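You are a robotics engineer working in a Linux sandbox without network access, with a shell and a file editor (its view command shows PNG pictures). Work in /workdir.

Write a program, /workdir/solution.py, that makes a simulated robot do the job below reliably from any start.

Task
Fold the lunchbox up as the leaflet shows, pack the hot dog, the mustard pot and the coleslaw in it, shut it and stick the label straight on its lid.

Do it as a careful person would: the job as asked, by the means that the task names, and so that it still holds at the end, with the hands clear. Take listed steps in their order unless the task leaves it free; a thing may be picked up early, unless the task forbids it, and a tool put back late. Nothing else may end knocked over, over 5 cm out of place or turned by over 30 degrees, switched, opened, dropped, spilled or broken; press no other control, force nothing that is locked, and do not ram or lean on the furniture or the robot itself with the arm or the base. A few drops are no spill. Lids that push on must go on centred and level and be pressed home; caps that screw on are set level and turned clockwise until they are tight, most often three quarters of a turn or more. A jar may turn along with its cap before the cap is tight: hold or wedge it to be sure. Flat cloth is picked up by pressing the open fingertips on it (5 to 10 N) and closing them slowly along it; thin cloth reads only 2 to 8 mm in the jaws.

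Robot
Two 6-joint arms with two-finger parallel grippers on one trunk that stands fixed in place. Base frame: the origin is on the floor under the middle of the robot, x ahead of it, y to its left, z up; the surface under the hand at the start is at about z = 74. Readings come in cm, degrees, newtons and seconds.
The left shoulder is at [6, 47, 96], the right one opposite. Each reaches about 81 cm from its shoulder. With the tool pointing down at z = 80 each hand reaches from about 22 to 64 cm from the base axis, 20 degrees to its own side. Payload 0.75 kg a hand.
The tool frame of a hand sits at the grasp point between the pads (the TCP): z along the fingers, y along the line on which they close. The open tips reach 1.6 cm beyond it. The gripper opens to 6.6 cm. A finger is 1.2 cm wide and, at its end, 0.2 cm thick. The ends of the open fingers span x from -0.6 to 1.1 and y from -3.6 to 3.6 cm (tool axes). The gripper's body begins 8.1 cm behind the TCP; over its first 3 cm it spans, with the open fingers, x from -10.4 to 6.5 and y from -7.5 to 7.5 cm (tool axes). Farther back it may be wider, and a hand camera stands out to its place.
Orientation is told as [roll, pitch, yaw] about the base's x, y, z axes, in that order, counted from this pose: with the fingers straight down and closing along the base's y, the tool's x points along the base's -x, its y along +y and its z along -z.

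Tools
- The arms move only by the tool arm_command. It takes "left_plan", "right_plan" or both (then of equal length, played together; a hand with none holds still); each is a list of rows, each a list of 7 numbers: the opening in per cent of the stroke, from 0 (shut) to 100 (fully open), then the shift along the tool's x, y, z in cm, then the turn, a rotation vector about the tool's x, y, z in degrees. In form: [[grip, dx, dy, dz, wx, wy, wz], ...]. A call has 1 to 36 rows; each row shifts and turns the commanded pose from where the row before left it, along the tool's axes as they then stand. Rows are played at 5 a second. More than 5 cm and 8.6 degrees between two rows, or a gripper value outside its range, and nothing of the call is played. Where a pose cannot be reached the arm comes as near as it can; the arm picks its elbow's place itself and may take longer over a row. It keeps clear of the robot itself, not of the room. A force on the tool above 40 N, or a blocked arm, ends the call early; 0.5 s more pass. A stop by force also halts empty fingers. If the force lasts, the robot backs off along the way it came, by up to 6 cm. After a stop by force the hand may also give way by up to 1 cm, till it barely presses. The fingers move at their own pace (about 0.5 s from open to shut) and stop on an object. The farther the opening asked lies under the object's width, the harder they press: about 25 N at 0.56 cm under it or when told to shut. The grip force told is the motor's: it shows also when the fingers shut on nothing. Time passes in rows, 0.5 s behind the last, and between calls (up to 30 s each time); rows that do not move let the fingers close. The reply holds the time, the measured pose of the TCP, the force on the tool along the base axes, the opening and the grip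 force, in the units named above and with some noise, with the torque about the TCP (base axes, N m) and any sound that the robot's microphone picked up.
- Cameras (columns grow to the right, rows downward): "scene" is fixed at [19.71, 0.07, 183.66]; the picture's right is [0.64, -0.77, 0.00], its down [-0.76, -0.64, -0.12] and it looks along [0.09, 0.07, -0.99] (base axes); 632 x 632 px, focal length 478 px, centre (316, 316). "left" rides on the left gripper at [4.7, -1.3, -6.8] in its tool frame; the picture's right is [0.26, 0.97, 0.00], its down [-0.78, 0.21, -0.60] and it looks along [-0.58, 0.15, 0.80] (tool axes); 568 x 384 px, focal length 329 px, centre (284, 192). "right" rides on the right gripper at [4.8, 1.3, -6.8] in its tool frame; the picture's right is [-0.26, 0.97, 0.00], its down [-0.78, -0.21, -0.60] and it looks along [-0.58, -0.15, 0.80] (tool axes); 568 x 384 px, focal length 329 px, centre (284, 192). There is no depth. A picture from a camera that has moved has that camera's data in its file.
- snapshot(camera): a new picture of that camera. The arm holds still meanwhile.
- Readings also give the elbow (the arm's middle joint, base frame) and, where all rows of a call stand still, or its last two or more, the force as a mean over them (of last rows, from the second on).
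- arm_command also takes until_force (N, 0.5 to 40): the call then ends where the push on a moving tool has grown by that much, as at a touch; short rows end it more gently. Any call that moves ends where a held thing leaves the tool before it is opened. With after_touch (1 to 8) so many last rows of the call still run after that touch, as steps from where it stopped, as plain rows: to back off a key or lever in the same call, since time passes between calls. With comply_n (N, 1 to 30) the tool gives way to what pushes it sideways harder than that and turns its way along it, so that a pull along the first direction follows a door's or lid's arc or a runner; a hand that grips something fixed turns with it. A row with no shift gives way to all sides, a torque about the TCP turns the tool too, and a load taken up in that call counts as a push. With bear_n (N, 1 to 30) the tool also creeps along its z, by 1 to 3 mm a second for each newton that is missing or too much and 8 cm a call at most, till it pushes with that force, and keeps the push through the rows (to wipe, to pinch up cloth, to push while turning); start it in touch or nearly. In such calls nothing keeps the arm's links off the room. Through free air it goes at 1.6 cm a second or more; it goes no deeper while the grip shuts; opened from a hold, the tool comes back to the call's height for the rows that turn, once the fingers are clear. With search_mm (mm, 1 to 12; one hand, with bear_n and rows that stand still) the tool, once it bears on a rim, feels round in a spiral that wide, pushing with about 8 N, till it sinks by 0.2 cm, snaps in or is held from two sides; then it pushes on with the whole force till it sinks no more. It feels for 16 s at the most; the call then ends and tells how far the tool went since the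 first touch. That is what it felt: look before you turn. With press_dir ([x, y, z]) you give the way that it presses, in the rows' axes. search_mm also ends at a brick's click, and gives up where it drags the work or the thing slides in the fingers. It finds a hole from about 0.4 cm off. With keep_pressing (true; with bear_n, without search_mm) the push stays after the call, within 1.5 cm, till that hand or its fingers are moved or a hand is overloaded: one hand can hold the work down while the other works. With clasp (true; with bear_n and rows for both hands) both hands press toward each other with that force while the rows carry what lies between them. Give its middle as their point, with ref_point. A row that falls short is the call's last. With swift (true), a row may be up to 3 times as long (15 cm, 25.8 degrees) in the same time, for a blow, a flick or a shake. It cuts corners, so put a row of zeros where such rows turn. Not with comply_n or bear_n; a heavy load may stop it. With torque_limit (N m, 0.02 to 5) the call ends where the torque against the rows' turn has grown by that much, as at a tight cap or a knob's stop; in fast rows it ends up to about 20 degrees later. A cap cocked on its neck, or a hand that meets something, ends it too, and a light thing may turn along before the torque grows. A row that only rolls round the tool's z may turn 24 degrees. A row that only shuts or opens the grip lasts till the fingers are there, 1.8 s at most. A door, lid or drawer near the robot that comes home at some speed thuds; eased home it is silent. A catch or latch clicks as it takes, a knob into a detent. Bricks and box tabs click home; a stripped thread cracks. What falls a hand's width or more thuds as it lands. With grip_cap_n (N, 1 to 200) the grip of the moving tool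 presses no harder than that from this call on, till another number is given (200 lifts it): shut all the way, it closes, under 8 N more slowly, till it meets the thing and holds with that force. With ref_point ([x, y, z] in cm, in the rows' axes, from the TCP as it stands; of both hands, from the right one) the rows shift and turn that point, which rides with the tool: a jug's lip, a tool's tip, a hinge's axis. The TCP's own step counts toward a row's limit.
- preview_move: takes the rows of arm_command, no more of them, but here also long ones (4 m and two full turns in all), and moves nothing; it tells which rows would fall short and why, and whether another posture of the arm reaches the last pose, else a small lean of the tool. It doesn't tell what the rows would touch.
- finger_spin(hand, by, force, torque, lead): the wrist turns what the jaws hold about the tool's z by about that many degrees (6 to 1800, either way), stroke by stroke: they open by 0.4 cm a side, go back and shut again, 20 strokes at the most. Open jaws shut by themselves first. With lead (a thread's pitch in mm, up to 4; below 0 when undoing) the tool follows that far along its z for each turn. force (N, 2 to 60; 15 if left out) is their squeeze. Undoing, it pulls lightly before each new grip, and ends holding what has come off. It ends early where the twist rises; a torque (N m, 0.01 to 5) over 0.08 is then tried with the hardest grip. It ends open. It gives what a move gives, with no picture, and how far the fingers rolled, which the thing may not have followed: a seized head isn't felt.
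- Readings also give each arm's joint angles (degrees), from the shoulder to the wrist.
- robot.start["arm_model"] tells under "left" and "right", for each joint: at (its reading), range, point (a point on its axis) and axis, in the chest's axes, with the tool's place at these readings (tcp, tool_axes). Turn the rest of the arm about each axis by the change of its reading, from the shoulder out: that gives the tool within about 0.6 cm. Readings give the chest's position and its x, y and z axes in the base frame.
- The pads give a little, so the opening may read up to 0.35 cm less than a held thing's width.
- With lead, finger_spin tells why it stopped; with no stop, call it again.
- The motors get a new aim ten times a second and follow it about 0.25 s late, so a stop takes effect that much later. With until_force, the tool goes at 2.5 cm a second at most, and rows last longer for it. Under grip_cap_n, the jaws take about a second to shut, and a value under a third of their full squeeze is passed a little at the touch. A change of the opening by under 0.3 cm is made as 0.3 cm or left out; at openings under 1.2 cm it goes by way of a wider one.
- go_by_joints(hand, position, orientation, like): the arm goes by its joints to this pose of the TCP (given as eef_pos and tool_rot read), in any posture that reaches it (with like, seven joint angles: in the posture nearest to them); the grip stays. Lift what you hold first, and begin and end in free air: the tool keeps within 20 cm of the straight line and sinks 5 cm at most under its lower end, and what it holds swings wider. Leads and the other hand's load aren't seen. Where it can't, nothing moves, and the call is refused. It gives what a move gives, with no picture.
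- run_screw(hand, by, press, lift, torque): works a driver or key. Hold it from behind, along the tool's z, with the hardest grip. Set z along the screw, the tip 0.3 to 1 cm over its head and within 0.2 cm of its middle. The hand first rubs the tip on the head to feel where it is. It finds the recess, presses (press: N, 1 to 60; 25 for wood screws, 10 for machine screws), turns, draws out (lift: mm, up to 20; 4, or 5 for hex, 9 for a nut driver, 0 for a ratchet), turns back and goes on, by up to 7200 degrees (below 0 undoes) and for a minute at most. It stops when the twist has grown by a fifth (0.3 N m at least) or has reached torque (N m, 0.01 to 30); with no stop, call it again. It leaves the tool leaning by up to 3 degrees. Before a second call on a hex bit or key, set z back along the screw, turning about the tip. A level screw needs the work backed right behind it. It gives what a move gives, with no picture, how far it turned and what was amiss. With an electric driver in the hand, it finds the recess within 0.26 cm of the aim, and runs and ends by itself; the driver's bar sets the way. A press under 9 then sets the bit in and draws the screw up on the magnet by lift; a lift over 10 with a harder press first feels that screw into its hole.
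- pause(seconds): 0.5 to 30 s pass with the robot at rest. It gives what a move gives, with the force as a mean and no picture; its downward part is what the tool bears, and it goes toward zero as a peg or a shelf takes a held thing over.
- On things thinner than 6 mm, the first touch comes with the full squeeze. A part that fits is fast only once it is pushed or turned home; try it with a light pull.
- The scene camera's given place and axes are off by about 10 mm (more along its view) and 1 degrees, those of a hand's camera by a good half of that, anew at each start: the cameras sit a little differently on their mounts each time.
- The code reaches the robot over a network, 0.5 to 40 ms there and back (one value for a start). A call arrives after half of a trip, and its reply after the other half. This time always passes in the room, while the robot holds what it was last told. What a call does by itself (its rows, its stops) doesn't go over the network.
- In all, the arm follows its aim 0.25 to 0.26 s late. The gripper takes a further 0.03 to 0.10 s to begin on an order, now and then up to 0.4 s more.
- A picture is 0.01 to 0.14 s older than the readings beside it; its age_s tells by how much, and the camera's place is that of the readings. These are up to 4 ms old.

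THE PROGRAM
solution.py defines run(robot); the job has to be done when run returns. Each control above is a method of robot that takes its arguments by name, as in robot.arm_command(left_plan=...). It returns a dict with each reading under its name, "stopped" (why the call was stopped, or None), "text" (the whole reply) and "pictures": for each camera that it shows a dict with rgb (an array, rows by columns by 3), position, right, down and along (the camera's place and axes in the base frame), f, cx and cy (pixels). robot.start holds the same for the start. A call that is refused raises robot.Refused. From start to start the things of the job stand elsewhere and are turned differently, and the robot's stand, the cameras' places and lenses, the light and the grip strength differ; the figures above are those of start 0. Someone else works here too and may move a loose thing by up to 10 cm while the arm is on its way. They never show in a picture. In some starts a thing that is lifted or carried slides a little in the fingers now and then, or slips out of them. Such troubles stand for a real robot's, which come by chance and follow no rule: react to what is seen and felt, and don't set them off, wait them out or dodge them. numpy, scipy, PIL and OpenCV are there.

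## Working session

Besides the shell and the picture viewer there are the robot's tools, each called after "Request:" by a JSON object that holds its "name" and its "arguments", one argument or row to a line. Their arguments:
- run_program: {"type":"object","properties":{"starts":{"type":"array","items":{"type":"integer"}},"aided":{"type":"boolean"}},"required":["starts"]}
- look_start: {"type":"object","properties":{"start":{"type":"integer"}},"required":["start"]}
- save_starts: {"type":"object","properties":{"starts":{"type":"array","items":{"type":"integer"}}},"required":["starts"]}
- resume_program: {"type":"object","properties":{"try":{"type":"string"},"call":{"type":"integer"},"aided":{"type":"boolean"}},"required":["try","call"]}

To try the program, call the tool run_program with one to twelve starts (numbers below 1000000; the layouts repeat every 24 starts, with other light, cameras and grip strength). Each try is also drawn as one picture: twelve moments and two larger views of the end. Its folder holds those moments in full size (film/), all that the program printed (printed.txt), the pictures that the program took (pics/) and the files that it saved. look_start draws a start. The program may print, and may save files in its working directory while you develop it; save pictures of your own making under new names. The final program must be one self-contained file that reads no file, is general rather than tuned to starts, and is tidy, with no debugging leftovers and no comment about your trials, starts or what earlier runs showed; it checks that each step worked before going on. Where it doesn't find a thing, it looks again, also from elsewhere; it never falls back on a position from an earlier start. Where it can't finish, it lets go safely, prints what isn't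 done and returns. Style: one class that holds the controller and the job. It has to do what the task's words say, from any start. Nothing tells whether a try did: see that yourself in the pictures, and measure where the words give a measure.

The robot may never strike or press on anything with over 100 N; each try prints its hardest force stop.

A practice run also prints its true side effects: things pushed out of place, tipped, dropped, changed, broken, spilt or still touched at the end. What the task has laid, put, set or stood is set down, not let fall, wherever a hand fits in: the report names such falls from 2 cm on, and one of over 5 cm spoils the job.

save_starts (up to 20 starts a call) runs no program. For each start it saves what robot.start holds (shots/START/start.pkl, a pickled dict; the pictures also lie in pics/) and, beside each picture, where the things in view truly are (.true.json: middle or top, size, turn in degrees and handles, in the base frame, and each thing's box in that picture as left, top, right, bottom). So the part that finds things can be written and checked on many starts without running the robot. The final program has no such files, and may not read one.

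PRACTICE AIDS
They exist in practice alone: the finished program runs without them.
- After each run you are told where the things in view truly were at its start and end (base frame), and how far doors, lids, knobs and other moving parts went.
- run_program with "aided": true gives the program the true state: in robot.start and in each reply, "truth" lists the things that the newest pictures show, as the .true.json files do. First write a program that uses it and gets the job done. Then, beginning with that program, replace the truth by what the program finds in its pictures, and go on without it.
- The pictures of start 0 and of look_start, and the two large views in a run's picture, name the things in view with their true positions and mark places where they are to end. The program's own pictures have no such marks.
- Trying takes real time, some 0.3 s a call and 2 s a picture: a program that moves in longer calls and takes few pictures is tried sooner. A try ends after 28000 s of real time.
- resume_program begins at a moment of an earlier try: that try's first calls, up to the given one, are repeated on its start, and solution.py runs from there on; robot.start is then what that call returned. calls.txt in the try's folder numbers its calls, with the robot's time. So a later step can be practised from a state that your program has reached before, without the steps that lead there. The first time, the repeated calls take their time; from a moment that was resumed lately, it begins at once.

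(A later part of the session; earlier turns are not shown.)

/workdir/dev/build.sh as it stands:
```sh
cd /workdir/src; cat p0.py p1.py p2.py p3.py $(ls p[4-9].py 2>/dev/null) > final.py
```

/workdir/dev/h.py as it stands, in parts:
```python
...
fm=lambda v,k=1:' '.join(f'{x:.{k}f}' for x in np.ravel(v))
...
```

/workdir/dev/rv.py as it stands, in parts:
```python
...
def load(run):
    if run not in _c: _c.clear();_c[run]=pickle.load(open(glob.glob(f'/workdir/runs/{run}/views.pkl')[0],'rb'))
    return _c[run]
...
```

```bash
cd /workdir; cat src/p4.py
```

```text
    # ---- Poses at the box

    def spot(self, x, y, z=0.0):
        return to_world(self.box, [x, y, z])

    def toward(self, x, y, z=0.0):
        return rot_z(self.box[2]) @ [x, y, z]

    def facing(self, azimuth, tilt, roll=0):
        return aim(self.box[2] + azimuth, tilt, roll)

    def inward(self, hand, x, y, z, tilt=0, turn=0, roll=90, lean=0, gap=0.0, place=None):
        """A hand that points at the box from its own side; y counts outward to that side."""
        place, side = self.box if place is None else place, SIDE[hand]
        R = rot_z(place[2]) @ rot_y(lean) @ aim(-side * (90 + turn), tilt, -side * roll)
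        return pose_at(to_world(place, [x, side * y, z]), R, gap)

    def pin(self, hand, pose, force):
        """Hold the card down with the shut fingertips."""
        self.travel({hand: raised(pose, 1.5)})
        self.go(hand, pose, pressed(pose, force))

    def pinch(self, hand, what):
        if not .1 < self.grip(hand, 0) < .7:
            raise RuntimeError(f'the fingers did not get hold of the {what}')

    def feeder_edge(self):
        """How far to the left the label's feeder reaches."""
        return to_world(self.label, lattice((-3.3, 8.6), (6,), (0,)))[:, 1].max()

    # ---- Handling food

    def food_grips(self, name, tilts, leans=(0,)):
        """Open poses around a piece of food, each with its slant and its clearance."""
        others = self.surroundings(name, 'table')
        for yaw, tilt, lean in itertools.product(range(0, 360, 180 if name == 'hot dog' else 15), tilts, leans):
            R = aim(self.food[name][2] + yaw, tilt) @ rot_x(lean)
            pose = pose_at(to_world(self.food[name], (1 + .02 * abs(lean)) * UP) + R[:, 2] * [1, 1, 0], R, STROKE)
            room = min(1.5, *(self.room('left', raised(pose, z), others) for z in (0, 8)))
            if room > .3:
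                yield pose, abs(tilt) + 3 * abs(lean), room

    def pick(self, name, plan):
        """Let `plan` choose the grip, come down watching the food, take it and lift it. Gives the grip."""
        def seen():
            return self.find_food([self.look('left')], name, self.food[name], 3, 18)

        def stays(height, tolerance):
            self.go('left', raised(grip, height), speed=8, grip_cap_n=200)
            now = seen()
            return now is not None and norm(now[:2] - self.food[name][:2]) < tolerance

        self.travel({'left': self.lookout('left', to_world(self.food[name], 3 * UP), -20, 8, 17)})
        for looks in (3, 3, 2, 1, 1):
            place = seen()
            if place is None:
                self.seek_food(*self.food)
            else:
                self.food[name] = place
            grip = plan()
            self.travel({'left': raised(grip, 7)})
            if all(itertools.starmap(stays, ((7, .7), (3.4, 1), (0, 1.2))[:looks])):
                break
            self.go('left', raised(grip, 7))
        else:
            raise RuntimeError(f'the {name} does not stay in one place')
        self.go('left', shifted(grip, gap=0), dwell=6, grip_cap_n=5)
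        self.carried = 'left', grip
        self.carry(name, raised(grip, 1.2))
        return grip

    def carry(self, name, *way, speed=9):
        self.go('left', *(shifted(pose, gap=0) for pose in way), speed=speed)
        if abs(self.measured('left').gap - FOOD[name][1] + .4) > 1:
            self.carried = None
            raise RuntimeError(f'the {name} is not in the fingers')

    def set_down(self, name, pose):
        self.carry(name, raised(pose, 1), raised(pose, -.1), speed=6)
        self.go('left', pose, dwell=3)
        self.carried = None

    def transfer(self, name, place):
        """The best grip and release pose for putting food in another place, or None."""
        origin, others, options = self.food[name], self.surroundings(name, 'table'), []
        leans = (0, -10, 10, -20, 20) if name == 'hot dog' else (0,)
        for grip, slant, room in self.food_grips(name, (0, -14, 14, -26, 26), leans):
            release = pose_at(to_world(place, to_local(origin, grip.p)), rot_z(place[2] - origin[2]) @ grip.R, STROKE)
            room = min(room, *(self.room('left', raised(release, z), others) for z in (0, 8)))
            if room > .3:
                strain = max(self.strain('left', pose) for pose in (grip, release))
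                options.append((room - .02 * slant - strain, grip, release))
        return max(options, key=lambda option: option[0])[1:] if options else None

    def next_transfer(self):
        """The first move toward the cheapest row of food beyond the working area, or None."""
        def apart(first, second):
            return not (first.moved or second.moved) or block_distance(first.block, block_rim(second.block)) > 2.8

        def spots(name):
            origin = self.food[name]
            yaw = 180 * round(origin[2] / 180)
            for place in [origin, *lattice(np.arange(24, 59, 2), (46, 49), (yaw,))]:
                block, moved = food_block(name, place), place is not origin
                swept = self.clearance(block_rim(block) * [1, 1, 0] + TABLE * UP, path) < 1.5
                cost = 100 * swept + 30 * self.in_the_way(name, place) + moved * (5 + .1 * norm((place - origin)[:2]))
                if not moved or not swept and block_rim(block)[:, 0].min() > 21:
                    yield SimpleNamespace(name=name, place=place, block=block, moved=moved, cost=cost, possible=True)

        path = [block for place in np.linspace(self.box, BLANK_PLACE, 3) for block in self.card_blocks(place)]
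        choices = [list(spots(name)) for name in self.food]
        for row in sorted(itertools.product(*choices), key=lambda row: sum(spot.cost for spot in row)):
            if not any(spot.moved for spot in row):
                break
            if all(spot.possible for spot in row) and all(itertools.starmap(apart, itertools.combinations(row, 2))):
                for spot in row:
                    if spot.moved and all(apart(spot, now) for now, *_ in choices if now.name != spot.name):
                        spot.possible = self.transfer(spot.name, spot.place)
                        if spot.possible:
                            return spot.name, spot.place
        return None

    @staticmethod
    def in_the_way(name, place):
        return block_rim(food_block(name, place))[:, 1].min() < 40.5

    def put_aside(self, name, place):
        def plan():
            choice[:] = self.transfer(name, place) or ()
            if not choice:
                raise RuntimeError(f'there is no room to put the {name} aside')
            return choice[0]

        choice = []
        grip = self.pick(name, plan)
        self.carry(name, raised(grip, 4.4), raised(choice[1], 4.4))
        self.set_down(name, choice[1])
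        self.food[name] = place
        self.go('left', raised(choice[1], 7), grip_cap_n=200)
        now = self.find_food([self.look('left')], name, place, 3, 18)
        if now is None or norm(now[:2] - place[:2]) > 1:
            self.seek_food(*FOOD)

    # ---- Making room

    def lay_out(self):
        """Put the food aside and slide the blank square in front of the robot."""
        if self.label is None:
            self.seek_label()
        for _ in range(4):
            self.seek_food(*FOOD)
            for move in itertools.islice(iter(self.next_transfer, None), 4):
                self.put_aside(*move)
            self.survey(target=(8, 0, 0))
            if not (abs(self.box - BLANK_PLACE) < [.8, 1.2, 3]).all():
                self.slide_blank()
            elif not any(self.in_the_way(*food) for food in self.food.items()):
                return self.done.add('laid out')

    def slide_blank(self):
        """Draw the blank along under the fingertips, feeling for the table's height all the way."""
        def stroke(hand, x, y, tilt, roll):
            R = aim(-65 * SIDE[hand], tilt, -SIDE[hand] * roll)
            return [pose_at(to_world(place, [x, SIDE[hand] * y, .2]), R) for place in places]

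        def merit(hand, option):
            room = min(self.room(hand, raised(pose, z), blocks) for pose in stroke(hand, *option)[::2] for z in (0, 4))
            return min(room, 2.5) - .03 * abs(option[1] - 13) - .02 * abs(option[0]) - .02 * option[2]

        def dragging(hand, pose):
            step = (pose.p - self.goal[hand].p) * [1, 1, 0]
            return shifted(pose, (self.measured(hand).p - pose.p) * UP, push=4 * step / (norm(step) + .05) - 9 * UP)

        places, blocks = np.linspace(self.box, BLANK_PLACE, 7), self.surroundings('table')
        spots = (0, 12.5), (4, 12.5), (4, 15), (4, 20), (-3, 20), (4, 6), (10, 8), (16, 7)
        options = [(*spot, tilt, roll) for spot in spots for tilt in (10, 22, 34) for roll in (60, 110)]
        ways = {hand: stroke(hand, *max(options, key=partial(merit, hand))) for hand in HANDS}
        self.travel({hand: raised(way[0], 2) for hand, way in ways.items()})
        self.move({hand: way[:1] for hand, way in ways.items()}, speed=5)
        for leg in range(len(places)):
            self.move({hand: [dragging(hand, way[leg])] for hand, way in ways.items()}, speed=5)
        self.box = BLANK_PLACE
        self.move({hand: [raised(way[-1], 4)] for hand, way in ways.items()})

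    # ---- Front and back walls

    def pry(self, hand, hinge, azimuth, length, R, start, end, force):
        """Catch a panel's free edge with one fingertip and lift it about its hinge."""
        def at(radius, z, gap=3.8, push=0.0):
            return pose_at(self.spot(*hinge, z) - radius * inward, R, gap, finger, push * inward)

        inward = self.toward(cos(azimuth), sin(azimuth))
        finger = -np.sign(R[:, 1] @ inward)
        radius, z = length * cos(start) + .8, max(-.2, length * sin(start) - 1.5)
        self.travel({hand: at(radius, z + 3.5, STROKE)})
        self.go(hand, at(radius, z + 1, STROKE), at(radius, z, STROKE), speed=8)
        z = max(z, z + self.measured(hand).p[2] - self.goal[hand].p[2] + .15)
        arc = [at(length * cos(angle) - .2, z + length * (sin(angle) - sin(start)),
                  push=force * np.interp(angle, [20, 60], [1, .2])) for angle in np.linspace(start, end, 6)]
        self.go(hand, *[shifted(self.goal[hand], gap=3.8)] * 3, *arc, speed=5)

    def at_wing(self, back, wing=0.0, depth=1.3, gap=0.0, floor=0.0, place=None):
        """The left hand on the left wing, which serves as a handle for the lid and the back wall."""
        place = self.box if place is None else place
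        R, shift = panel_frames({'floor': floor, 'back': back, 'left wing': wing})['left wing']
        point = R @ [20 + .21 * depth, 9.2 + depth, -.25 * (gap > 0)] + shift
        return pose_at(to_world(place, point), rot_z(place[2]) @ R @ aim(-102, 90, 90), gap, -1 * (gap > 0))

    def on_side(self, place=None):
        """The right hand on the flat right side, clear of the lid's swing and of the feeder."""
        place = self.box if place is None else place
        tilt = np.interp(place[1] - self.feeder_edge(), [24, 28], [32, 45])
        return self.inward('right', -3, 12, .35, tilt, -10, 68, place=place)

    def lift_wing(self):
        """Pry the left wing off the table, far enough for a finger to get under it."""
        self.pin('right', self.inward('right', 20, 5, .3, 28, -15, 72), 20)
        for _ in range(5):
            angle = max(self.angles['left wing'], 0)
            self.pry('left', (20, 9.2), -90, 5.35, self.facing(-90, 7, -90), angle, 45 + .8 * angle, 7)
            self.go('left', shifted(self.goal['left'], self.toward(0, 2.2, .5), STROKE), speed=8)
            self.go('left', shifted(self.goal['left'], self.toward(-7, 0, 1)), dwell=1)
            self.glance('left', {'left wing': (-1, 60)})
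            if self.angles['left wing'] > 15:
                return self.go('right', raised(self.goal['right'], 0), pressed(self.goal['right'], 12))
        raise RuntimeError('the wing does not come off the table')

    def take_wing(self):
        def under(y, z):
            return pose_at(to_world(self.box, R @ [21, y, z] + shift), self.at_wing(back, bend).R, 4, -1)

        back = max(0, self.angles['back'])
        if back < 8 and self.angles['left wing'] < 15:
            self.lift_wing()
        else:
            self.pin('right', self.on_side(), 15)
        bend, low = max(self.angles['left wing'], np.interp(back, [0, 50, 90], [40, 15, 0])), -ramp(back, 2, 10)
        R, shift = panel_frames({'back': back})['lid']
        self.travel({'left': under(16.5, 4 + 5 * low)})
        self.go('left', under(15.5, low), under(13.2, low), self.at_wing(back, bend, 3.8, 4),
                self.at_wing(back, bend, gap=3), self.at_wing(back, bend, gap=1.3), self.at_wing(back, bend), speed=5)
        self.pinch('left', 'wing')
        return back

    def fold_back(self):
        """Stand the back wall up and set its crease, and break the front wall's crease."""
        needs_setting, needs_breaking = self.angles['back'] < 68, self.angles['front'] < 12
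        back = self.take_wing()
        self.unsure.update({'back': (-1, 120), 'left wing': (-30, 60), 'right wing': (-45, 30)})
        pin, place = self.on_side(), np.array([41, max(7, self.feeder_edge() + 28), -3])
        self.go('right', raised(self.goal['right'], 0), raised(self.goal['right'], 1.5), raised(pin, 1.5), pin,
                pressed(pin, 15))
        self.go('left', *(self.at_wing(angle, np.interp(angle, [0, 50, 90], [40, 15, 0]))
                          for angle in np.linspace(back, 90, 10)[1:]), *map(self.at_wing, (75, 60, 50)))
        way = np.linspace(self.box, place, 6)
        self.move({'left': [self.at_wing(50, place=step) for step in way],
                   'right': [pressed(self.on_side(step), 10) for step in way]}, speed=6)
        self.box = place
        self.angles.update({'back': 50, 'left wing': 3})
        self.glance('right')
        if needs_setting:
            self.set_back_crease()
        else:
            self.go('left', *(self.at_wing(angle, -3) for angle in (60, 70, 80, 90)))
            self.go('right', *(raised(self.goal['right'], z) for z in (0, 7)), self.inward('right', -3, 19, 12, 45, -10))
        self.angles.update({'back': 88, 'left wing': 0})
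        self.grip('right', STROKE)
        self.glance('right')
        if needs_breaking:
            self.break_front_crease(place)
        self.go('left', shifted(self.at_wing(90), gap=5), shifted(self.at_wing(90, depth=9), gap=5), speed=8)
        for hand in HANDS:
            self.expect(f'{hand} back ear', -20, -60, 20)
        self.survey()

    def set_back_crease(self):
        """Card keeps about six tenths of a fold, so lay the wall far over and hold it there."""
        def behind(angle, y, off):
            return self.inward('right', 6.4 + 5 * cos(angle) + off * sin(angle), y,
                               .15 + 5 * sin(angle) - off * cos(angle), 45, 25, 110)

        pin = self.goal['right']
        self.move({'left': [self.at_wing(angle) for angle in range(60, 111, 10)], 'right': [pressed(pin, 16)]})
        self.go('right', raised(pin, 0), raised(pin, 7))
        self.move({'left': [self.at_wing(angle, -3) for angle in (125, 140)],
                   'right': [self.inward('right', -3, 18.5, 9, 40, -10), behind(140, 18, 6), behind(140, 6, 3),
                             behind(140, 6, .4)]})
        self.move({'left': [self.at_wing(154, -6)], 'right': [pressed(behind(152, 6, .4), 15)]}, speed=3)
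        self.call('pause', seconds=20)
        self.go('right', behind(149, 6, 3), behind(140, 18, 7), self.inward('right', -3, 19, 12, 45, -10))
        self.go('left', *(self.at_wing(angle, -3) for angle in range(140, 89, -10)))

    def break_front_crease(self, place):
        """Hold the front wall flat on the table and tip the rest of the blank up over it."""
        pin = self.inward('right', -8.5, 0, .25, 16, -45, 110)
        self.pin('right', pin, 18)
        self.expect('front', 22, -1, 60)
        self.go('left', *(self.at_wing(92 - angle / 4, -3, floor=angle) for angle in (10, 20, 30, 40, 52)), speed=8, dwell=5)
        self.go('left', self.at_wing(86, -3, floor=28))
        self.go('right', pin, shifted(pin, [0, -3, 5]))
        self.box = place
        self.go('left', self.at_wing(90, 3, floor=14), self.at_wing(90, 3), speed=8)

    def fold_front(self):
        """Lift the front wall with a fingertip, lay it far over and hold it there."""
        def arc(angle, force=0):
            point = self.spot(-6.4 - 5 * cos(angle) - .2 * sin(angle), -5, .15 + 5 * sin(angle) - .2 * cos(angle))
            R = self.facing(0, np.interp(angle, [75, 140], [10, 25]), -90)
            return pose_at(point, R, 3.8, -np.sign(R[:, 1] @ self.toward(1, 0)),
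                           force * self.toward(sin(angle), 0, cos(angle)))

        self.pin('right', self.inward('right', 2, 11.3, .35, 42, -10, 70), 24)
        start = self.angles['front']
        if start < 50:
            self.pry('left', (-6.4, -5), 0, 6.3, self.facing(0, 10, -90), start, 60, 6)
        else:
            self.travel({'left': raised(arc(start - 20), 4)})
            self.go('left', arc(start - 20))
        self.expect('front', 88, 10, 130)
        for hand in HANDS:
            self.expect(f'{hand} front ear', -15, -50, 20)
        self.go('left', *(arc(angle, 4) for angle in range(75, 136, 15)), arc(149, 9), speed=5)
        self.call('pause', seconds=9)
        self.go('left', *map(arc, (130, 110, 95, 75)), raised(arc(75), 4), speed=6)
        self.go('right', raised(self.goal['right'], 0), raised(self.goal['right'], 1.5))
        self.survey()

    # ---- Holding the box by its front wall

    def holds(self, hand):
        return self.hold is not None and self.hold.hand == hand

    def handle(self, lift=0.0, gap=0.0):
        hand, place = self.hold.hand, self.hold.place
        if 'right side' in self.done:
            return self.inward(hand, -6.4, 5.3, 5.1 + lift, 44, roll=0, gap=gap, place=place)
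        return self.inward(hand, -6.4, 4, 4 + lift, 25, roll=0, gap=gap, place=place)

    def hold_box(self, hand, place):
        """Take the box by its front wall, put it in place, and let the other hand see where it stands."""
        if not self.holds(hand):
            if self.hold:
                self.shift_box(np.minimum(place, [np.inf, 12, np.inf]))
                self.release_box()
                self.survey()
            lean = 5 * cos(self.angles['front'])
            self.hold = SimpleNamespace(hand=hand, place=self.box)
            self.travel({hand: shifted(self.handle(5, 5), self.toward(-lean, 0))})
            self.go(hand, shifted(self.handle(1, 5), self.toward(-lean, 0)), self.handle(0, 5), speed=8)
            self.pinch(hand, 'front wall')
            self.angles['front'] = 90
        self.shift_box(place)
        self.survey()
        if (abs(self.box - place) > [1, 1, 3]).any():
            self.shift_box(place)
            self.survey()

    def shift_box(self, place):
        hand, lifted = self.hold.hand, self.handle(1.5)
        if (abs(self.box - place) > [.5, .5, 1.5]).any():
            self.hold.place, self.box = self.hold.place + place - self.box, np.array(place, float)
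            self.go(hand, lifted, self.handle(1.5), self.handle(), speed=6)

    def release_box(self):
        if self.hold:
            hand, way = self.hold.hand, [self.handle(), *[self.handle(0, 4)] * 3, self.handle(6, 4)]
            self.hold = None
            self.go(hand, *way)

    # ---- Ears and side walls

    def side_place(self, hand, elbow_room):
        """Where the box has to stand for a hand to work low at its side."""
        if hand == 'left':
            return np.array([39, max(4, self.feeder_edge() + 25.5), 0])
        return np.array([38, np.clip(self.feeder_edge() + elbow_room, 10, 21), 0])

    def fold_ears(self, hand):
        def at(wall, angle, force=0):
            lean = 90 if wall == 'front' else np.interp(angle, [30, 140], [90, 86])
            lean = self.angles[wall] - 4 if angle < -30 else lean
            R, shift = panel_frames({wall: lean, f'left {wall} ear': angle})[f'left {wall} ear']
            x, tilt, turn = (8.7, 55, np.interp(angle, [-50, 40], [0, -20])) if wall == 'back' else (-9.6, 52, -10)
            pose = self.inward(hand, *(R @ [x, 14.4, -.5] + shift), tilt, turn)
            return shifted(pose, push=force * self.toward(*(R[:, 2] * [1, SIDE[hand], 0])))

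        self.doubt(f'{hand} front ear', f'{hand} back ear')
        self.hold_box(OTHER[hand], self.side_place(hand, 35))
        self.go(OTHER[hand], pressed(self.handle(), 15))
        for wall, force in (('back', 7.5), ('front', 5)):
            ear = f'{hand} {wall} ear'
            if self.angles[ear] < 70:
                first = self.angles[ear] - 25
                self.travel({hand: shifted(at(wall, first), self.toward(0, 4 * SIDE[hand]))})
                self.expect(ear, 84, -30, 130)
                self.go(hand, at(wall, first))
                self.go(hand, *(at(wall, angle, np.interp(angle, [0, 30, 80, 150], [5, force, force, 0]))
                                for angle in np.linspace(first, 150, 13)[1:]), speed=5, dwell=12)
                self.go(hand, *(at(wall, angle) for angle in (120, 90, 60)), self.inward(hand, 0, 18.5, 4, 52, -10),
                        speed=10)
        self.doubt('back', f'{hand} wing')
        self.survey()

    def at_side(self, hand, y, z, tilt, gap, finger):
        """The outer (1) or the inner (-1) fingertip at a point across the side wall."""
        pose = self.inward(hand, -1, y, z, tilt, lean=np.interp(tilt, [25, 50], [-18, 0]))
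        return pose_at(pose.p, pose.R, gap, SIDE[hand] * finger)

    def raise_side(self, hand):
        """Lift the box, lower its side onto a finger, and turn the side up with that finger."""
        def arc(angle, radius=10.6):
            return self.at_side(hand, 10.32 + radius * cos(angle) + .2 * sin(angle),
                                .15 + radius * sin(angle) - .2 * cos(angle), 50, STROKE, 1)

        self.go(OTHER[hand], self.handle(3.8), speed=6)
        self.travel({hand: self.at_side(hand, 26, 7, 45, STROKE, 1)})
        self.go(hand, self.at_side(hand, 26, 1, 45, STROKE, 1), self.at_side(hand, 21, 1, 48, STROKE, 1), speed=8)
        self.expect(f'{hand} outer', 43, -1, 90)
        self.move({OTHER[hand]: [self.handle(), pressed(self.handle(), 20)], hand: [arc(10)]}, speed=4)
        self.go(hand, *map(arc, range(20, 91, 10)), speed=8, dwell=8)
        self.go(hand, arc(70, 11), arc(45, 12), arc(40, 15.5))
        self.survey()
        if self.angles[f'{hand} outer'] < 25:
            raise RuntimeError('the side did not come up')

    def square_lid(self, hand):
        """Stand the lid up by its wing: the back ear has to lie low, and the wing out of the side's way."""
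        def at(back, wing, depth=1.3, gap=0.0):
            R, shift = panel_frames({'back': back, 'left wing': wing})['left wing']
            return self.inward(hand, *(R @ [19.5, 9.2 + depth, 0] + shift), 62, -min(wing, 10), 0, gap=gap)

        back, wing = self.angles['back'], self.angles[f'{hand} wing']
        outward = self.toward(0, 7 * SIDE[hand], 2)
        self.travel({hand: shifted(at(back, wing, 2.5, STROKE), outward)})
        self.go(hand, at(back, wing, 2.5, STROKE), at(back, min(wing, 10), gap=4), at(85, 0), speed=6)
        self.pinch(hand, 'wing')
        self.angles.update({'back': 87, f'{hand} wing': -5})
        self.doubt('back', f'{hand} wing')
        bends = [at(87, angle) for angle in np.linspace(-8, -8 - min(20, 1.5 * max(wing + 3, 0)), 4)]
        self.go(hand, *(pose for pose in bends if self.room(hand, pose, []) > 0), dwell=5)
        self.go(hand, at(87, -8), *[at(87, -8, gap=5)] * 3, shifted(at(87, -8, gap=5), outward), speed=8)

    def roll_side(self, hand):
        """Fold the side over the ears, setting the upper crease by itself, until the fingers are astride it."""
        def rising(angle):
            radius, gap, finger = (4.3, STROKE, 1) if curled else (10, 4.6, -1)
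            return self.at_side(hand, 10.32 + radius * cos(angle) + .2 * sin(angle),
                                .15 + radius * sin(angle) - .2 * cos(angle), 58, gap, finger)

        def over(angle):
            radius, gap = np.interp(angle, [15, 75], [3.7, 1.7]), np.interp(angle, [15, 75], [4.6, 3.5])
            return self.at_side(hand, 10.32 - radius * sin(angle) + .2 * cos(angle),
                                WALL + radius * cos(angle) + .2 * sin(angle), 58, gap, -1)

        def down(angle):
            radius, tilt = np.interp(angle, [30, 90], [3, 4.2]), np.interp(angle, [0, 30, 60], [35, 28, 10])
            y = 9.62 - radius * cos(angle) - .2 * sin(angle)
            return self.at_side(hand, y, WALL - radius * sin(angle) + .2 * cos(angle), tilt,
                                (10.55 - y) / cos(tilt) - .2, -1)

        curled = self.angles[f'{hand} top'] > 20
        first = 30 if curled else min(35, self.angles[f'{hand} outer'] - 8)
        self.travel({hand: shifted(rising(first), self.toward(0, 4.5 * SIDE[hand], 0 if curled else 2))})
        self.go(hand, rising(first))
        self.go(hand, *map(rising, np.linspace(first, 90, 6)[1:]), speed=8)
        if hand == 'right':
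            shift = np.array([0, 8 - self.box[1], 0])
            self.box, self.hold.place = self.box + shift, self.hold.place + shift
            self.go(OTHER[hand], raised(self.goal[OTHER[hand]], .3))
            self.move({hand: [rising(90)], OTHER[hand]: [self.handle(.3), pressed(self.handle(), 20)]}, speed=5)
        for part, angle in (('outer', 52), ('top', 45), ('inner', 60)):
            self.expect(f'{hand} {part}', angle, -1, 100)
        self.go(hand, *map(over, range(75 if curled else 15, 91, 15)), pressed(over(105), 8), speed=5, dwell=8)
        self.go(hand, *map(down, (15, 30, 45)), self.at_side(hand, 10.55, 2.4, 3, 3.3, 1), speed=4)

    def press_tabs(self, hand):
        """Squeeze the rolled side low down and draw its tabs into their slots."""
        def astride(z, gap=0.0, tilt=0):
            return shifted(self.at_side(hand, 10.55, z, tilt, max(gap, .9), 1), gap=gap)

        self.go(hand, astride(1.2, 3.3), speed=4)
        self.trim(hand)
        self.go(hand, astride(.9, 3.3), speed=4)
        self.go(hand, astride(1.1, tilt=5), speed=2, dwell=3)
        self.bias[hand] = np.zeros(6)
        for squeeze, push in ((8, 18), (14, 22), (5, 18), (20, 24)):
            self.go(hand, pressed(astride(.5), push), dwell=3, grip_cap_n=squeeze)
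            self.go(hand, *[astride(.9)] * 3, astride(1.1, 1.6), astride(1.3, 2.6), dwell=1, grip_cap_n=200)
            if self.clicks >= 2:
                break
            self.go(hand, astride(1.3), dwell=4)
        self.go(hand, raised(astride(.9), 8, 3), speed=8)

    def note_locked(self, hand):
        for part, angle in (('outer', 90), ('top', 82), ('inner', 97), ('front ear', 90), ('back ear', 90)):
            self.expect(f'{hand} {part}', angle, angle, angle)
        self.angles.update(front=90, back=89)

    def fold_side(self, hand):
        """Only a side whose tabs hold stays upright by itself."""
        outer = f'{hand} outer'
        self.doubt(f'{hand} wing', outer, by=50)
        self.hold_box(OTHER[hand], self.side_place(hand, 41))
        if self.angles[outer] < 75:
            if self.angles[outer] < 25:
                self.raise_side(hand)
            self.go(OTHER[hand], pressed(self.handle(), 20))
            self.square_lid(hand)
            self.clicks = 0
            try:
                self.roll_side(hand)
                self.press_tabs(hand)
            finally:
                if self.clicks:
                    self.note_locked(hand)
                    self.unsure[outer] = (40, 90)
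            self.survey()
        if self.angles[outer] > 70:
            self.note_locked(hand)
            self.done.add(f'{hand} side')
```

```bash
cd /workdir; cat dev/h.py dev/mk.sh dev/L.sh; ls runs/134_start79 | head; tail -40 runs/134_start79/calls.txt | cut -c1-200
```

```text
"""dev harness around the final program"""
import sys,os,time,traceback,copy
sys.path[:0]=['/workdir/dev']
from util import pickle,json,glob,grid,Image
import importlib.util
_sp=importlib.util.spec_from_file_location('final',os.environ.get('FINAL','/workdir/src/final.py'));final=importlib.util.module_from_spec(_sp);sys.modules['final']=final;_sp.loader.exec_module(final)
from final import *
TN={'front':'front wall','back':'back wall','lid':'lid','flap':'tuck flap'};SH={'front':'F','back':'B','lid':'Lid','flap':'T','floor':'fl'}
for h in HANDS:
    for a,b,c in(('front ear','front ear','FE'),('back ear','back ear','BE'),('outer','outer wall','O'),('top','wall top','T'),('inner','inner wall','I'),('wing','lid wing','W')):
        TN[f'{h} {a}']=f'{h} {b}';SH[f'{h} {a}']=h[0]+c
fm=lambda v,k=1:' '.join(f'{x:.{k}f}' for x in np.ravel(v))
def truebox(T):
    M={'lunchbox':0,'lunchbox back wall':6.4,'lunchbox front wall':-6.4,'lunchbox left outer wall':10.32j,'lunchbox right outer wall':-10.32j}
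    N=[n for n in M if n in T]
    if len(N)<2: return np.r_[T['lunchbox']['centre'][:2],T['lunchbox']['yaw']+90] if 'lunchbox' in T else None
    a=np.array([M[n] for n in N]);b=np.array([complex(*T[n].get('pivot',T[n]['centre'])[:2]) for n in N])
    r=np.sum((b-b.mean())*np.conj(a-a.mean()));r/=abs(r);c=b.mean()-r*a.mean();return np.array([c.real,c.imag,np.degrees(np.angle(r))])
def trueang(T):
    A={k:T['lunchbox '+v]['now'] for k,v in TN.items() if 'lunchbox '+v in T};b=truebox(T)
    for w in('back','front'):
        for h in HANDS:
            e=T.get(f'lunchbox {h} {w} ear')
            if e and w not in A and b is not None: A[w]=np.degrees(np.arctan2(abs(e['axis'][2]),SIDE[h]*(np.array(e['axis'])@rot_z(b[2]))[0]))
    return A
def trueplace(T,n):
    if n not in T: return None
    t=T[n];return np.r_[t['centre'][:2],(t['yaw']+90+180)%360-180 if n=='label' else (t['yaw']+90)%180-90 if n=='hot dog' else 0]
def overlay(s,v,small=False):
    im=v.rgb.copy();P,l,w=s.box_probes(v,s.box_model(s.angles))
    for u in project(v.camera,to_world(s.box,P[(l<8)&(w>.05)])):
        if abs(u).max()<2000: cv2.circle(im,tuple(np.rint(u).astype(int).tolist()),1 if v.name!='scene' else 0,(0,255,0),-1)
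    return show(s,v,im)
def show(s,v,im):
    if v.name=='scene':
        u=project(v.camera,s.spot(3,0,4));im=cv2.resize(cv2.getRectSubPix(im,(284,192),tuple(map(float,u))),(568,384))
    else: im=im[::-1,::-1]
    return np.ascontiguousarray(im)
def packview(v): return dict(name=v.name,png=cv2.imencode('.png',v.rgb)[1],open=cv2.imencode('.png',v.open.astype(np.uint8))[1],camera=v.camera,T=v.T,n=v.n,joints=getattr(v,'joints',None),told=getattr(v,'told',None),hands=v.hands)
def loadview(d):
    v=SimpleNamespace(**{**d,'rgb':cv2.imdecode(d['png'],-1),'open':cv2.imdecode(d['open'],-1).astype(np.float32)});LunchboxPacker.develop(v);return v
class Stop(BaseException): pass
class Dev(LunchboxPacker):
    use=()      # which finders are replaced by the truth
    until=None  # stop before this step
    def setup(s,resume=None):
        s.D=SimpleNamespace(n=0,views={},fits=[],states={},what='',t0=time.time(),count=0);s.shift=np.zeros(3)
        if resume:
            st=pickle.load(open(f'/workdir/runs/{resume[0]}/states.pkl','rb'))
            s.__dict__.update(pickle.loads(st[resume[1]]));s.D.n=resume[1];s.D.states={k:v for k,v in st.items() if k<resume[1]}
    def keep(s):
        s.D.states[s.D.n]=pickle.dumps({k:({a:b for a,b in v.items() if a!='pictures'} if k=='reading' else v) for k,v in s.__dict__.items() if k not in('robot','D')})
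    def call(s,name,**kw):
        r=super().call(name,**kw);s.D.n+=1
        if name=='arm_command':
            o=f'  [{s.D.n}] {r["clock"]} '+'>'.join(f'{f.name}:{f.lineno}' for f in traceback.extract_stack() if f.filename.endswith('final.py') and f.name not in('work','attempt','move','play','go'))
            for h in HANDS:
                if h+'_plan' in kw and s.box is not None:
                    P=s.measured(h);o+=f' {h[0].upper()}({fm(to_local(s.box,P.p))}) e({fm((P.p-s.goal[h].p)@rot_z(s.box[2])*10,0)}) F({fm(r[h+"_force"],0)}) g{P.gap:.2f}'
            print(o)
        if name!='snapshot':
            for l in r['text'].split('\n'):
                if l and not l.startswith(('left_','right_','clock','chest')) and 'allow a turn' not in l and 'stops so far' not in l: print('   !!',l[:200])
        return r
    def look(s,name):
        v=super().look(name);v.T={t['name']:t for t in s.reading.get('truth',[])};v.n=s.D.n;v.hands={h:s.measured(h) for h in HANDS};s.D.views[v.n]=packview(v);return v
    @staticmethod
    def merged(views):
        T={}
        for v in views: T.update(v.T)
        return T
    def calibrate(s):
        super().calibrate();T=s.merged(SimpleNamespace(T=v['T']) for v in s.D.views.values())
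        if T: s.shift=s.box-truebox(T);print('* calibrated',fm(s.box),'err',fm(s.shift,2),'scene',s.scene_camera is not None)
    def fit_box(s,views,hinges,*a,**k):
        rec=dict(kind='box',what=s.D.what,views=[v.n for v in views],box=np.array(s.box),angles=dict(s.angles),hinges=dict(hinges),a=a,k=k,shift=s.shift,done=set(s.done));s.D.fits.append(rec)
        q=super().fit_box(views,hinges,*a,**k);T=s.merged(views);tb=truebox(T) if T else None
        if tb is None: print(f'* fit[{s.D.n}] q{q:.2f} ({fm(s.box)})',' '.join(f'{SH[n]}={s.angles[n]:.0f}' for n in hinges));return q
        A=trueang(T)
        print(f'* fit[{s.D.n}] q{q:.2f} true({fm(tb+s.shift)}) err({fm(s.box-tb-s.shift)})',' '.join(f'{SH[n]}{"=" if n in hinges else "~"}{A[n]:.0f}'+(f'({s.angles[n]-A[n]:+.0f})' if abs(s.angles[n]-A[n])>3.5 else '') for n in A if n in hinges or abs(s.angles[n]-A[n])>6))
        if 'box' in s.use: s.box=tb+s.shift;s.angles={**s.angles,**A};return .5
        return q
    def found(s,kind,name,views,place,a,k):
        s.D.fits.append(dict(kind=kind,what=s.D.what,views=[v.n for v in views],box=np.array(s.box),angles=dict(s.angles),a=a,k=k,shift=s.shift))
        t=trueplace(s.merged(views),name)
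        if t is not None: t=t+s.shift*[1,1,0]
        print(f'* {name}[{s.D.n}]',None if place is None else f'({fm(place)})','' if t is None else f'true({fm(t)})' if place is None else f'err({fm(np.r_[(place-t)[:2],(place-t+90)[2]%180-90])})');return t
    def find_food(s,views,*a,**k):
        p=super().find_food(views,*a,**k);t=s.found('food',a[0],views,p,a,k)
        if 'food' in s.use: return t if t is not None and abs(t-a[1])[:2].max()<a[2]+1 else None
        return p
    def find_label(s,views,*a,**k):
        p=super().find_label(views,*a,**k);t=s.found('label','label',views,p,a,k);return t if 'label' in s.use else p
    def attempt(s,what,step):
        s.keep();s.D.what=what;print(f'## [{s.D.n}] {s.reading["clock"]:.0f}s {what}')
        if s.until and s.until(what): raise Stop
        return super().attempt(what,step)
    watch=();cams=('scene',);every=1
    def move(s,ways,speed=12.0,dwell=0,**kw):
        st=[f for f in traceback.extract_stack() if f.name in s.watch]
        if not st: return super().move(ways,speed,dwell,**kw)
        n=max(map(len,ways.values()))
        for k in range(0,n,s.every):
            super().move({h:w[min(k,len(w)-1):k+s.every] for h,w in ways.items()},speed,dwell*(k+s.every>=n),**kw);s.see(f'{st[-1].lineno}.{k}')
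    def see(s,tag,cams=None):
        V=[s.look(c) for c in cams or s.cams];T=s.merged(V);A=trueang(T);old=getattr(s.D,'told',{});ch={k:v for k,v in A.items() if abs(v-old.get(k,s.angles[k]))>2.5};s.D.told={**old,**ch};b=truebox(T)
        print(f'% {tag}','' if b is None else fm(b+s.shift-s.box),' '.join(f'{SH[k]}={v:.0f}' for k,v in ch.items()))
        for v in V[:getattr(s,'shown',1)]:
            im=show(s,v,v.rgb);cv2.putText(im,tag,(4,24),0,.9,(0,200,0),2);s.D.shots=getattr(s.D,'shots',[])+[im]
        return T
    def finish(s):
        if hasattr(s.D,'shots'):
            n=len(s.D.shots);M=grid(s.D.shots,int(np.ceil(n**.5)));k=min(.8,(.8e6/M.shape[0]/M.shape[1])**.5);Image.fromarray(M).save('see.png');Image.fromarray(cv2.resize(M,None,fx=k,fy=k,interpolation=cv2.INTER_AREA)).save('/workdir/v/see.png')
        s.keep();pickle.dump(s.D.states,open('states.pkl','wb'));pickle.dump((s.D.views,s.D.fits),open('views.pkl','wb'))
def lab(cls,robot,resume=None,fn=None):
    sys.stdout=open('out.txt','w',buffering=1)
    s=cls(robot);s.setup(resume)
    try: fn(s) if fn else s.work()
    except Stop: pass
    except Exception as e: print('## CRASH',[f'{os.path.basename(f.filename)}:{f.lineno}' for f in traceback.extract_tb(e.__traceback__)][1:],repr(e)[:300])
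    s.finish();print(f'## end [{s.D.n}] {s.reading["clock"]:.0f}s real {time.time()-s.D.t0:.0f}s');sys.stdout.close();sys.stdout=sys.__stdout__
    return s
def peek(robot,name='a'):
    from util import save
    P={c:robot.snapshot(camera=c) for c in('scene','left','right')};T={t['name']:t for r in P.values() for t in r.get('truth',[])}
    p=P['scene']['pictures']['scene'];from util import proj
    u=proj({k:np.array(v) for k,v in p.items()},[38,6,80]);ims=[cv2.resize(cv2.getRectSubPix(p['rgb'],(284,192),tuple(map(float,u))),(568,384))]+[P[c]['pictures'][c]['rgb'][::-1,::-1] for c in HANDS]
    save(name,cv2.resize(grid(ims,3),None,fx=.8,fy=.8,interpolation=cv2.INTER_AREA));print(fm(truebox(T)),T.get('lunchbox',{}).get('tilt'),{SH[k]:round(v) for k,v in trueang(T).items()})
# mk.sh RUN CALL 'class body lines'
cat > /workdir/solution.py <<EOT
import sys; sys.path.insert(0,'/workdir/dev')
from h import *
class X(Dev):
    use=()
    def until(s,what): return s.tries[what]>=2+3*(what=='take stock')
$3
def run(robot): lab(X,robot,$( [ -n "$1" ] && echo "('$1',$2)" || echo None ))
EOT
L () 
{ 
    awk -v a=$2 -v b=$3 '{if(match($0,/\[[0-9]+\]/)){n=substr($0,RSTART+1,RLENGTH-2)+0} if(n>=a&&n<=b)print}' $1/out.txt | sed -E 's/ [a-z_]+:[0-9]+>/ /; s/>travel:[0-9]+/>tr/; s/^ +//' | cut -c1-170;
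    echo
}
calls.txt
film
film.png
pics
printed.txt
solution.py
316 351.6 s arm_command
317 351.6 s snapshot
318 351.7 s snapshot
319 351.7 s snapshot
320 360.7 s arm_command
321 361.4 s go_by_joints
322 364.8 s arm_command
323 365.5 s go_by_joints
324 368.9 s arm_command
325 368.9 s snapshot
326 369.0 s snapshot
327 369.0 s snapshot
328 378.9 s arm_command
329 379.6 s go_by_joints
330 383.1 s arm_command
331 383.8 s go_by_joints
332 387.2 s arm_command
333 387.2 s snapshot
334 387.3 s snapshot
335 387.3 s snapshot
336 397.8 s arm_command
337 398.5 s go_by_joints
338 401.8 s arm_command
339 402.6 s go_by_joints
340 406.0 s arm_command
341 406.0 s snapshot
342 406.1 s snapshot
343 406.1 s snapshot
344 416.0 s arm_command
345 416.7 s go_by_joints
346 420.1 s arm_command
347 420.8 s go_by_joints
348 424.2 s arm_command
349 424.2 s snapshot
350 424.3 s snapshot
351 424.4 s snapshot
352 434.2 s arm_command
353 434.9 s go_by_joints
354 438.3 s arm_command
355 439.0 s go_by_joints
```

```bash
cd /workdir; cat dev/dry.sh; cat dev/dry2.py; cat src/p3.py
```

```text
cd /workdir/dev; export OMP_NUM_THREADS=1 OPENBLAS_NUM_THREADS=1; python3 dry2.py "$@" | sed 's/## end//; s/ real [0-9]*s//' | awk '/^[0-9]+  \[/{printf "%s;",$0;next}{print}'
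"""kinematic dry run: python3 dry2.py START..."""
from h import *
from util import start,truth,boxpose
class Fake:
    class Refused(Exception): pass
    def __init__(s,n): s.start=start(n);s.T=truth(n);s.job=None;s.t=0
    def rep(s):
        j=s.job;r=dict(s.start);r['text']='';r['clock']=round(s.t,1)
        for h in HANDS:
            a=j.wanted[h];r[h+'_eef_pos']=forward(h,a)[0];r[h+'_joint angles']=np.insert(a*JOINT_SIGN[h],2,0);r[h+'_finger_gap']=max(j.goal[h].gap,j.width if h=='left' and (j.carried or 'settle_hot_dog' in [f.name for f in traceback.extract_stack()]) else .25)
        return r
    def arm_command(s,**kw):
        for h in HANDS:
            for row in kw.get(h+'_plan',[]): assert np.linalg.norm(row[1:4])<=5 and np.linalg.norm(row[4:])<=8.6,(h,row)
        s.t+=.5+.2*len(kw.get('left_plan') or kw['right_plan']);return s.rep()
    def go_by_joints(s,**kw): s.t+=2;return s.rep()
    def pause(s,seconds): s.t+=seconds;return s.rep()
PARTS=['f','f','rail','motor','d405','neck','cam']
class Dry(Dev):
    width=0
    def look(s,name): return SimpleNamespace(name=name,T={},n=0)
    def spot_blank(s,*a): return boxpose(s.robot.T),900
    def trace_blank(s,v,*a): return v.name!='scene'
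    def fit_arms(s,v): pass
    def calibrate(s): LunchboxPacker.calibrate(s)
    def fit_box(s,views,hinges,*a,**k):
        if list(hinges)==['left wing']: s.angles['left wing']=25
        return .5
    def find_food(s,views,name,*a,**k): return s.food.get(name,trueplace(s.robot.T,name))
    def find_label(s,*a,**k): return a[1] if len(a)>4 else trueplace(s.robot.T,'label')
    def pick(s,name,*a): s.width=FOOD[name][1]-.4;return super().pick(name,*a)
    def look_inside(s,name): s.survey('left');return np.array([0,.6,0])
    def roll_side(s,h): super().roll_side(h);s.clicks=2
    def play(s,tracks,**kw):
        n=max(map(len,tracks.values()));T=s.robot.T
        B={**FURNITURE,**{k:food_block(k,s.food.get(k,trueplace(T,k))) for k in FOOD if k not in s.done}};L=trueplace(T,'label')
        B['feeder']=block_at((*to_world(L,[2.66,0,0])[:2],L[2]),(11.8,12,LABEL_HEIGHT));B['label']=block_at(L,(11.4,7.6,.1),LABEL_HEIGHT)
        st=[f.name for f in traceback.extract_stack() if f.filename.endswith('final.py') and f.name not in('work','attempt','move','play','go')];where='>'.join(st[-3:])+':%d'%[f.lineno for f in traceback.extract_stack() if f.name==st[-1]][-1];card=s.card_blocks()
        def note(k,d,lim):
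            if d<lim: s.worst[(where,*k)]=min(round(d,1),s.worst.get((where,*k),9))
        for i in list(range(0,n,2))+[n-1]:
            P={h:tracks[h][min(i,len(tracks[h])-1)] if h in tracks else s.goal[h] for h in HANDS};H={h:hand_points(h,P[h]) for h in HANDS}
            for h in tracks:
                j=s.solve(h,P[h]);note((h[0],'elbow'),j[2],30);note((h[0],'roll'),172-max(abs(j[3]),abs(j[5])),8)
                cut=HAND_SHAPE[h][2][1];pts=arm_chain(h,j)[2];arm=np.linspace(pts[2],pts[3],12)
                for b,K in B.items():
                    if not(b in FOOD and (s.carried or norm(K.centre[:2]-P[h].p[:2])<2.5)) and b!='table' and 'label' not in where and 'push_hot' not in where: note((h[0],'f',b),block_distance(K,H[h][:cut]),.8)
                    note((h[0],'body',b),block_distance(K,H[h][cut:]),1);note((h[0],'arm',b),block_distance(K,arm)-3.5,1)
                if st[-1]=='travel': note((h[0],'card'),s.clearance(H[h],card),.5) if 2<i<n-2 else 0
            note(('L-R',),cKDTree(H['left']).query(H['right'],distance_upper_bound=3)[0].min(),1.5)
        super().play(tracks,**kw)
def one(n):
    os.makedirs(f'/tmp/dry/{n}',exist_ok=True);os.chdir(f'/tmp/dry/{n}');f=Fake(n)
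    def fn(s): f.job=s;s.worst={};s.work()
    s=lab(Dry,f,None,fn);o=open('out.txt').read().split('\n')
    return n,list(dict.fromkeys(l for l in o if l.startswith(('While','Not','## CRASH','## end')))),s.worst
if __name__=='__main__':
    from multiprocessing import Pool
    N=[int(a) for a in sys.argv[1:]] or range(24);W={}
    for n,l,w in Pool(2).imap(one,N):
        print(n,' | '.join(x[:150] for x in l),flush=True)
        for k,v in w.items(): W.setdefault(k,[]).append((v,n))
    for k,v in W.items(): print('/'.join(k),f'x{len(v)}',' '.join(f'{n}:{d}' for d,n in sorted(v)[:5]))
    def expect(self, name, angle, low, high):
        """Note where a hinge should come to rest, and in what range the next survey is to seek it."""
        self.angles[name], self.unsure[name] = angle, (low, high)

    def doubt(self, *names, by=25):
        for name in names:
            self.unsure.setdefault(name, (self.angles[name] - by, self.angles[name] + by))

    def loose_hinges(self):
        """The hinges that can have been moved unawares, each with its whole range."""
        if 'laid out' not in self.done or 'shut' in self.done:
            return {}
        hinges = {} if 'left side' in self.done else {'front': (-1, 120), 'back': (-1, 120)}
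        hinges.update(lid=(-45, 95), flap=(-45, 120))
        for hand in HANDS:
            hinges[f'{hand} wing'] = (-45, 120)
            if self.angles[f'{hand} outer'] < 75:
                hinges.update({f'{hand} {wall} ear': (-60, 120) for wall in ('front', 'back')})
                hinges.update({f'{hand} {part}': (-1, 100) for part in ('outer', 'top', 'inner')})
        return hinges

    def recognise(self, views, hinges, reach, least=.25):
        """Take over the place and the angles that fit the views best, if they fit well enough."""
        before = self.box, self.angles
        if self.fit_box(views, hinges, reach, max(16, 4 * reach)) > least:
            return True
        self.box, self.angles = before
        return False

    def glance(self, hand, hinges=None):
        """Update the box's place from where the hand happens to be."""
        if not self.recognise([self.look(hand), self.look('scene')], hinges or {}, 3, .08):
            raise RuntimeError('the box is not where it should be')

    def survey(self, *hands, target=(3, 0, 5)):
        """Look at the box with these hands, or all that are free, and update its place and angles."""
        hands, views = hands or [hand for hand in HANDS if not self.holds(hand)], []
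        if self.angles['back'] > 30 and 'left side' not in self.done:
            self.doubt('back')
        for azimuth, tilt, height, reach in ((55, 36, 26, 5), (80, 25, 29, 14)):
            self.travel({hand: self.lookout(hand, self.spot(*target), self.box[2] - azimuth * SIDE[hand], tilt, height)
                         for hand in hands})
            views += [self.look(name) for name in (*hands, 'scene')]
            if self.recognise(views[-1 - len(hands):], self.unsure, reach):
                break
        else:
            if not self.recognise(views, {**self.unsure, **self.loose_hinges()}, 5, .2):
                raise RuntimeError('the box does not look as it should')
        self.unsure = {}
        return views

    # ---- Seeing the food and the label

    @staticmethod
    def tint(view, name):
        """From 0 to 1, how much each pixel has the colour that marks a thing."""
        red, green, blue = np.moveaxis(view.colours, 2, 0) / (3 * view.light)
        sausage = ramp(red - np.maximum(green, blue), .16, .25) * ramp(view.light, .15, .25)
        if name == 'coleslaw':
            return ramp(np.minimum(red, blue) - green, .01, .04) * ramp(view.light, .15, .25)
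        if name == 'mustard pot':
            return ramp(2 * green - red - blue, .025, .055) * ramp(green - blue, .08, .11) * ramp(view.light, .4, .55)
        return sausage if name == 'hot dog' else ramp(view.light, .55, .75) * ramp(view.warm, .1, .06)

    def food_clue(self, view, name, near, width):
        """The sausage, with its streak of mustard filled in, or a pot's top against its surroundings."""
        length, _, height = FOOD[name]
        scale, found = self.scale(view, near), self.tint(view, name)
        if name == 'hot dog':
            found, doubt = -grow(-grow(found, .45 * scale), .45 * scale), .9
            points = lattice(np.arange(-9, 9.1, .25), np.arange(-1.6, 1.7, .4), (height - .7,))
            beyond = np.hypot(np.maximum(abs(points[:, 0]) - 7.25, 0), points[:, 1]) - .6
        else:
            found, doubt = found * (1 - grow(ramp(blur(self.tint(view, 'hot dog'), .3 * scale), .2, .4), scale)), .2
            points = lattice(*[np.arange(-3.6, 3.7, .4)] * 2, (height - .3,))
            beyond = norm(points[:, :2]) - (length / 2 - .4)
        points, inside = points[beyond < 1.1] + (near[2] - TABLE) * UP, beyond[beyond < 1.1] < 0
        layers = np.array([blur(layer * view.open, width * scale) for layer in (found, found - doubt * (1 - found))])
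        return view, layers, (points, 1 * inside, contrast(inside, ~inside))

    def find_food(self, views, name, guess, reach, turn=90, foot=0.0):
        """The place of a piece of food near the guess, or None."""
        turn, near = turn * (name == 'hot dog'), to_world(guess, foot * UP)
        place, _ = self.best_place([self.food_clue(view, name, near, .5) for view in views], guess, reach, 1, turn, 9)
        clues = [self.food_clue(view, name, near, .12) for view in views]
        for step in (.3, .08):
            place, _ = self.best_place(clues, place, 4 * step, step, min(turn, 25 * step), 6 * step)
        return place if max(self.rate(*clue, place[None])[0] for clue in clues) > .25 else None

    def seek_food(self, *names):
        """Find food anywhere on the table, looking from more places until all of it is seen."""
        for target in ((37, 41), (26, 38), (52, 36), (32, 16), (50, 14), (38, -6)):
            if target[1] < 30 and not self.holds('right'):
                self.travel({'right': self.parked('right')})
            self.travel({'left': self.lookout('left', np.array([*target, TABLE]), -20, 15, 27)})
            views = [self.look('left')]
            found = {name: self.find_food(views, name, np.array([*target, 0.0]), 24) for name in names}
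            self.food.update({name: place for name, place in found.items() if place is not None})
            names = [name for name, place in found.items() if place is None]
            if not names:
                return
        raise RuntimeError(f'the {names[0]} is not to be seen')

    def label_clue(self, view, height, droop, width):
        """The label's red head and white body against what it lies on."""
        spacing = max(.38, 1.5 * width)
        points = lattice(*(spacing * (np.arange(-size // spacing, size // spacing + 1) + .5) for size in (6.6, 4.8)),
                         (height,))
        points[:, 2] -= droop * points[:, 0]
        inside = (abs(points[:, :2]) < [5.7, 3.8]).all(1)
        head, around = inside & (points[:, 0] > 3.45), ~inside & (points[:, 0] > -2)
        scale = self.scale(view, self.spot(0, -20, height))
        layers = np.array([blur((self.tint(view, name) - .5) * view.open, width * scale) for name in ('hot dog', 'paper')])
        weights = np.r_[contrast(head, ~head & (points[:, 0] > 2)), contrast(inside & ~head, around)]
        return view, layers, (np.r_[points, points], np.repeat([0, 1], len(points)), weights)

    def find_label(self, views, guess, reach, turn, height=LABEL_HEIGHT, droop=0.0, least=.9):
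        """The place of the label near the guess, with its yaw toward the red head, or None."""
        rough, clues = ([self.label_clue(view, height, droop, width) for view in views] for width in (.7, .15))
        place, _ = self.best_place(rough, guess, reach, 1, turn, 8)
        for step in (.3, .08):
            place, _ = self.best_place(clues, place, 4 * step, step, 20 * step, 5 * step)
        return place if max(self.rate(*clue, place[None])[0] for clue in clues) > least else None

    def seek_label(self):
        for target in ((36, -30), (30, -20), (48, -30), (36, -44)):
            self.travel({'right': self.lookout('right', np.array([*target, TABLE]), 20, 15, 29)})
            place = self.find_label([self.look('right')], np.array([*target, 0.0]), 22, 72)
            if place is not None:
                self.label = place
                return
        raise RuntimeError('the label is not to be seen')
```

```bash
cd /workdir/dev; cat ed.py st.py; python3 - <<'EOF'
from h import *
for r in sorted(glob.glob('/workdir/runs/1[23][39]_start*/states.pkl')):
    st=pickle.load(open(r,'rb'));d=pickle.loads(st[max(st)])
    print(r.split('/')[-2],fm(d['offset']['left']),'|',fm(d['offset']['right']))
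EOF
```

```text
import glob,os
def rep(old,new,count=1):
    hits=[f for f in sorted(glob.glob('/workdir/src/p?.py')) if old in open(f).read()]
    n=sum(open(f).read().count(old) for f in hits)
    assert n==count,(n,old)
    for f in hits:
        t=open(f).read();open(f,'w').write(t.replace(old,new))
    os.system('sh /workdir/dev/build.sh')
def method(name,text):
    """replace a whole method (with its decorator) by text; empty text removes it"""
    import re
    for f in sorted(glob.glob('/workdir/src/p?.py')):
        t=open(f).read();m=re.search(r'^(    @staticmethod\n)?    def '+name+r'\(.*?\n(?=^    (def |@|# ----)|^\S|\Z)',t,re.S|re.M)
        if m:
            tail='\n'*(len(m.group(0))-len(m.group(0).rstrip('\n')))
            open(f,'w').write(t[:m.start()]+(text.strip('\n')+tail if text else '')+t[m.end():]);os.system('sh /workdir/dev/build.sh');return
    raise KeyError(name)
from h import *
def state(run,n):
    s=Dev.__new__(Dev);s.__dict__.update(pickle.loads(pickle.load(open(f'/workdir/runs/{run}/states.pkl','rb'))[n]));return s
129_start26 1.3 0.4 -0.5 -3.4 0.6 -0.1 | -0.2 0.1 -0.5 1.9 -0.0 -0.2
129_start29 0.2 0.5 -0.2 1.1 1.3 0.9 | -0.3 0.0 -0.2 1.9 -0.3 2.1
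129_start30 -0.4 -0.5 0.7 -0.5 -0.2 1.4 | -0.1 0.4 -0.1 0.9 0.7 -2.0
129_start31 -0.3 0.3 -0.2 0.0 0.8 1.3 | -0.4 0.2 -0.6 3.3 -0.1 2.5
129_start32 -0.1 0.1 0.1 0.1 -0.2 3.2 | -0.5 0.3 -0.5 1.5 0.9 2.0
129_start34 0.5 -0.1 0.1 -0.6 2.7 0.2 | 1.2 0.2 -0.0 -2.5 1.5 -3.8
129_start45 1.0 0.1 0.4 -1.4 -0.3 -3.8 | 0.2 0.2 -0.6 0.4 -0.5 -1.1
129_start47 -1.5 -0.1 0.0 3.9 -0.0 1.1 | 1.5 0.4 -0.8 -2.5 -1.5 1.1
133_start24 0.3 0.2 -0.3 -1.0 -0.1 2.9 | -1.4 0.1 -0.2 3.7 0.0 -3.7
133_start27 -0.1 0.3 -0.5 -1.0 0.4 -2.3 | 1.1 0.2 -0.1 -3.1 0.3 0.7
133_start33 0.1 -0.2 -0.1 -1.9 0.2 -0.3 | 0.1 0.2 0.0 -2.5 2.7 5.7
133_start36 -0.6 0.0 0.0 2.0 0.5 -1.3 | 2.1 0.3 -0.3 -4.7 -0.9 -2.4
133_start39 -2.0 0.0 0.1 4.6 0.3 1.2 | 0.6 0.1 0.1 -2.3 1.5 1.1
133_start50 1.7 0.2 -0.3 -3.5 0.3 -0.2 | -0.3 0.4 -0.7 1.7 -0.1 -1.2
133_start58 0.5 0.0 0.0 -0.5 2.7 0.0 | 1.2 0.2 0.1 -2.4 1.5 -3.6
133_start67 -1.7 0.0 0.4 3.3 1.7 -0.5 | -1.2 0.1 0.5 1.9 4.1 -2.3
```

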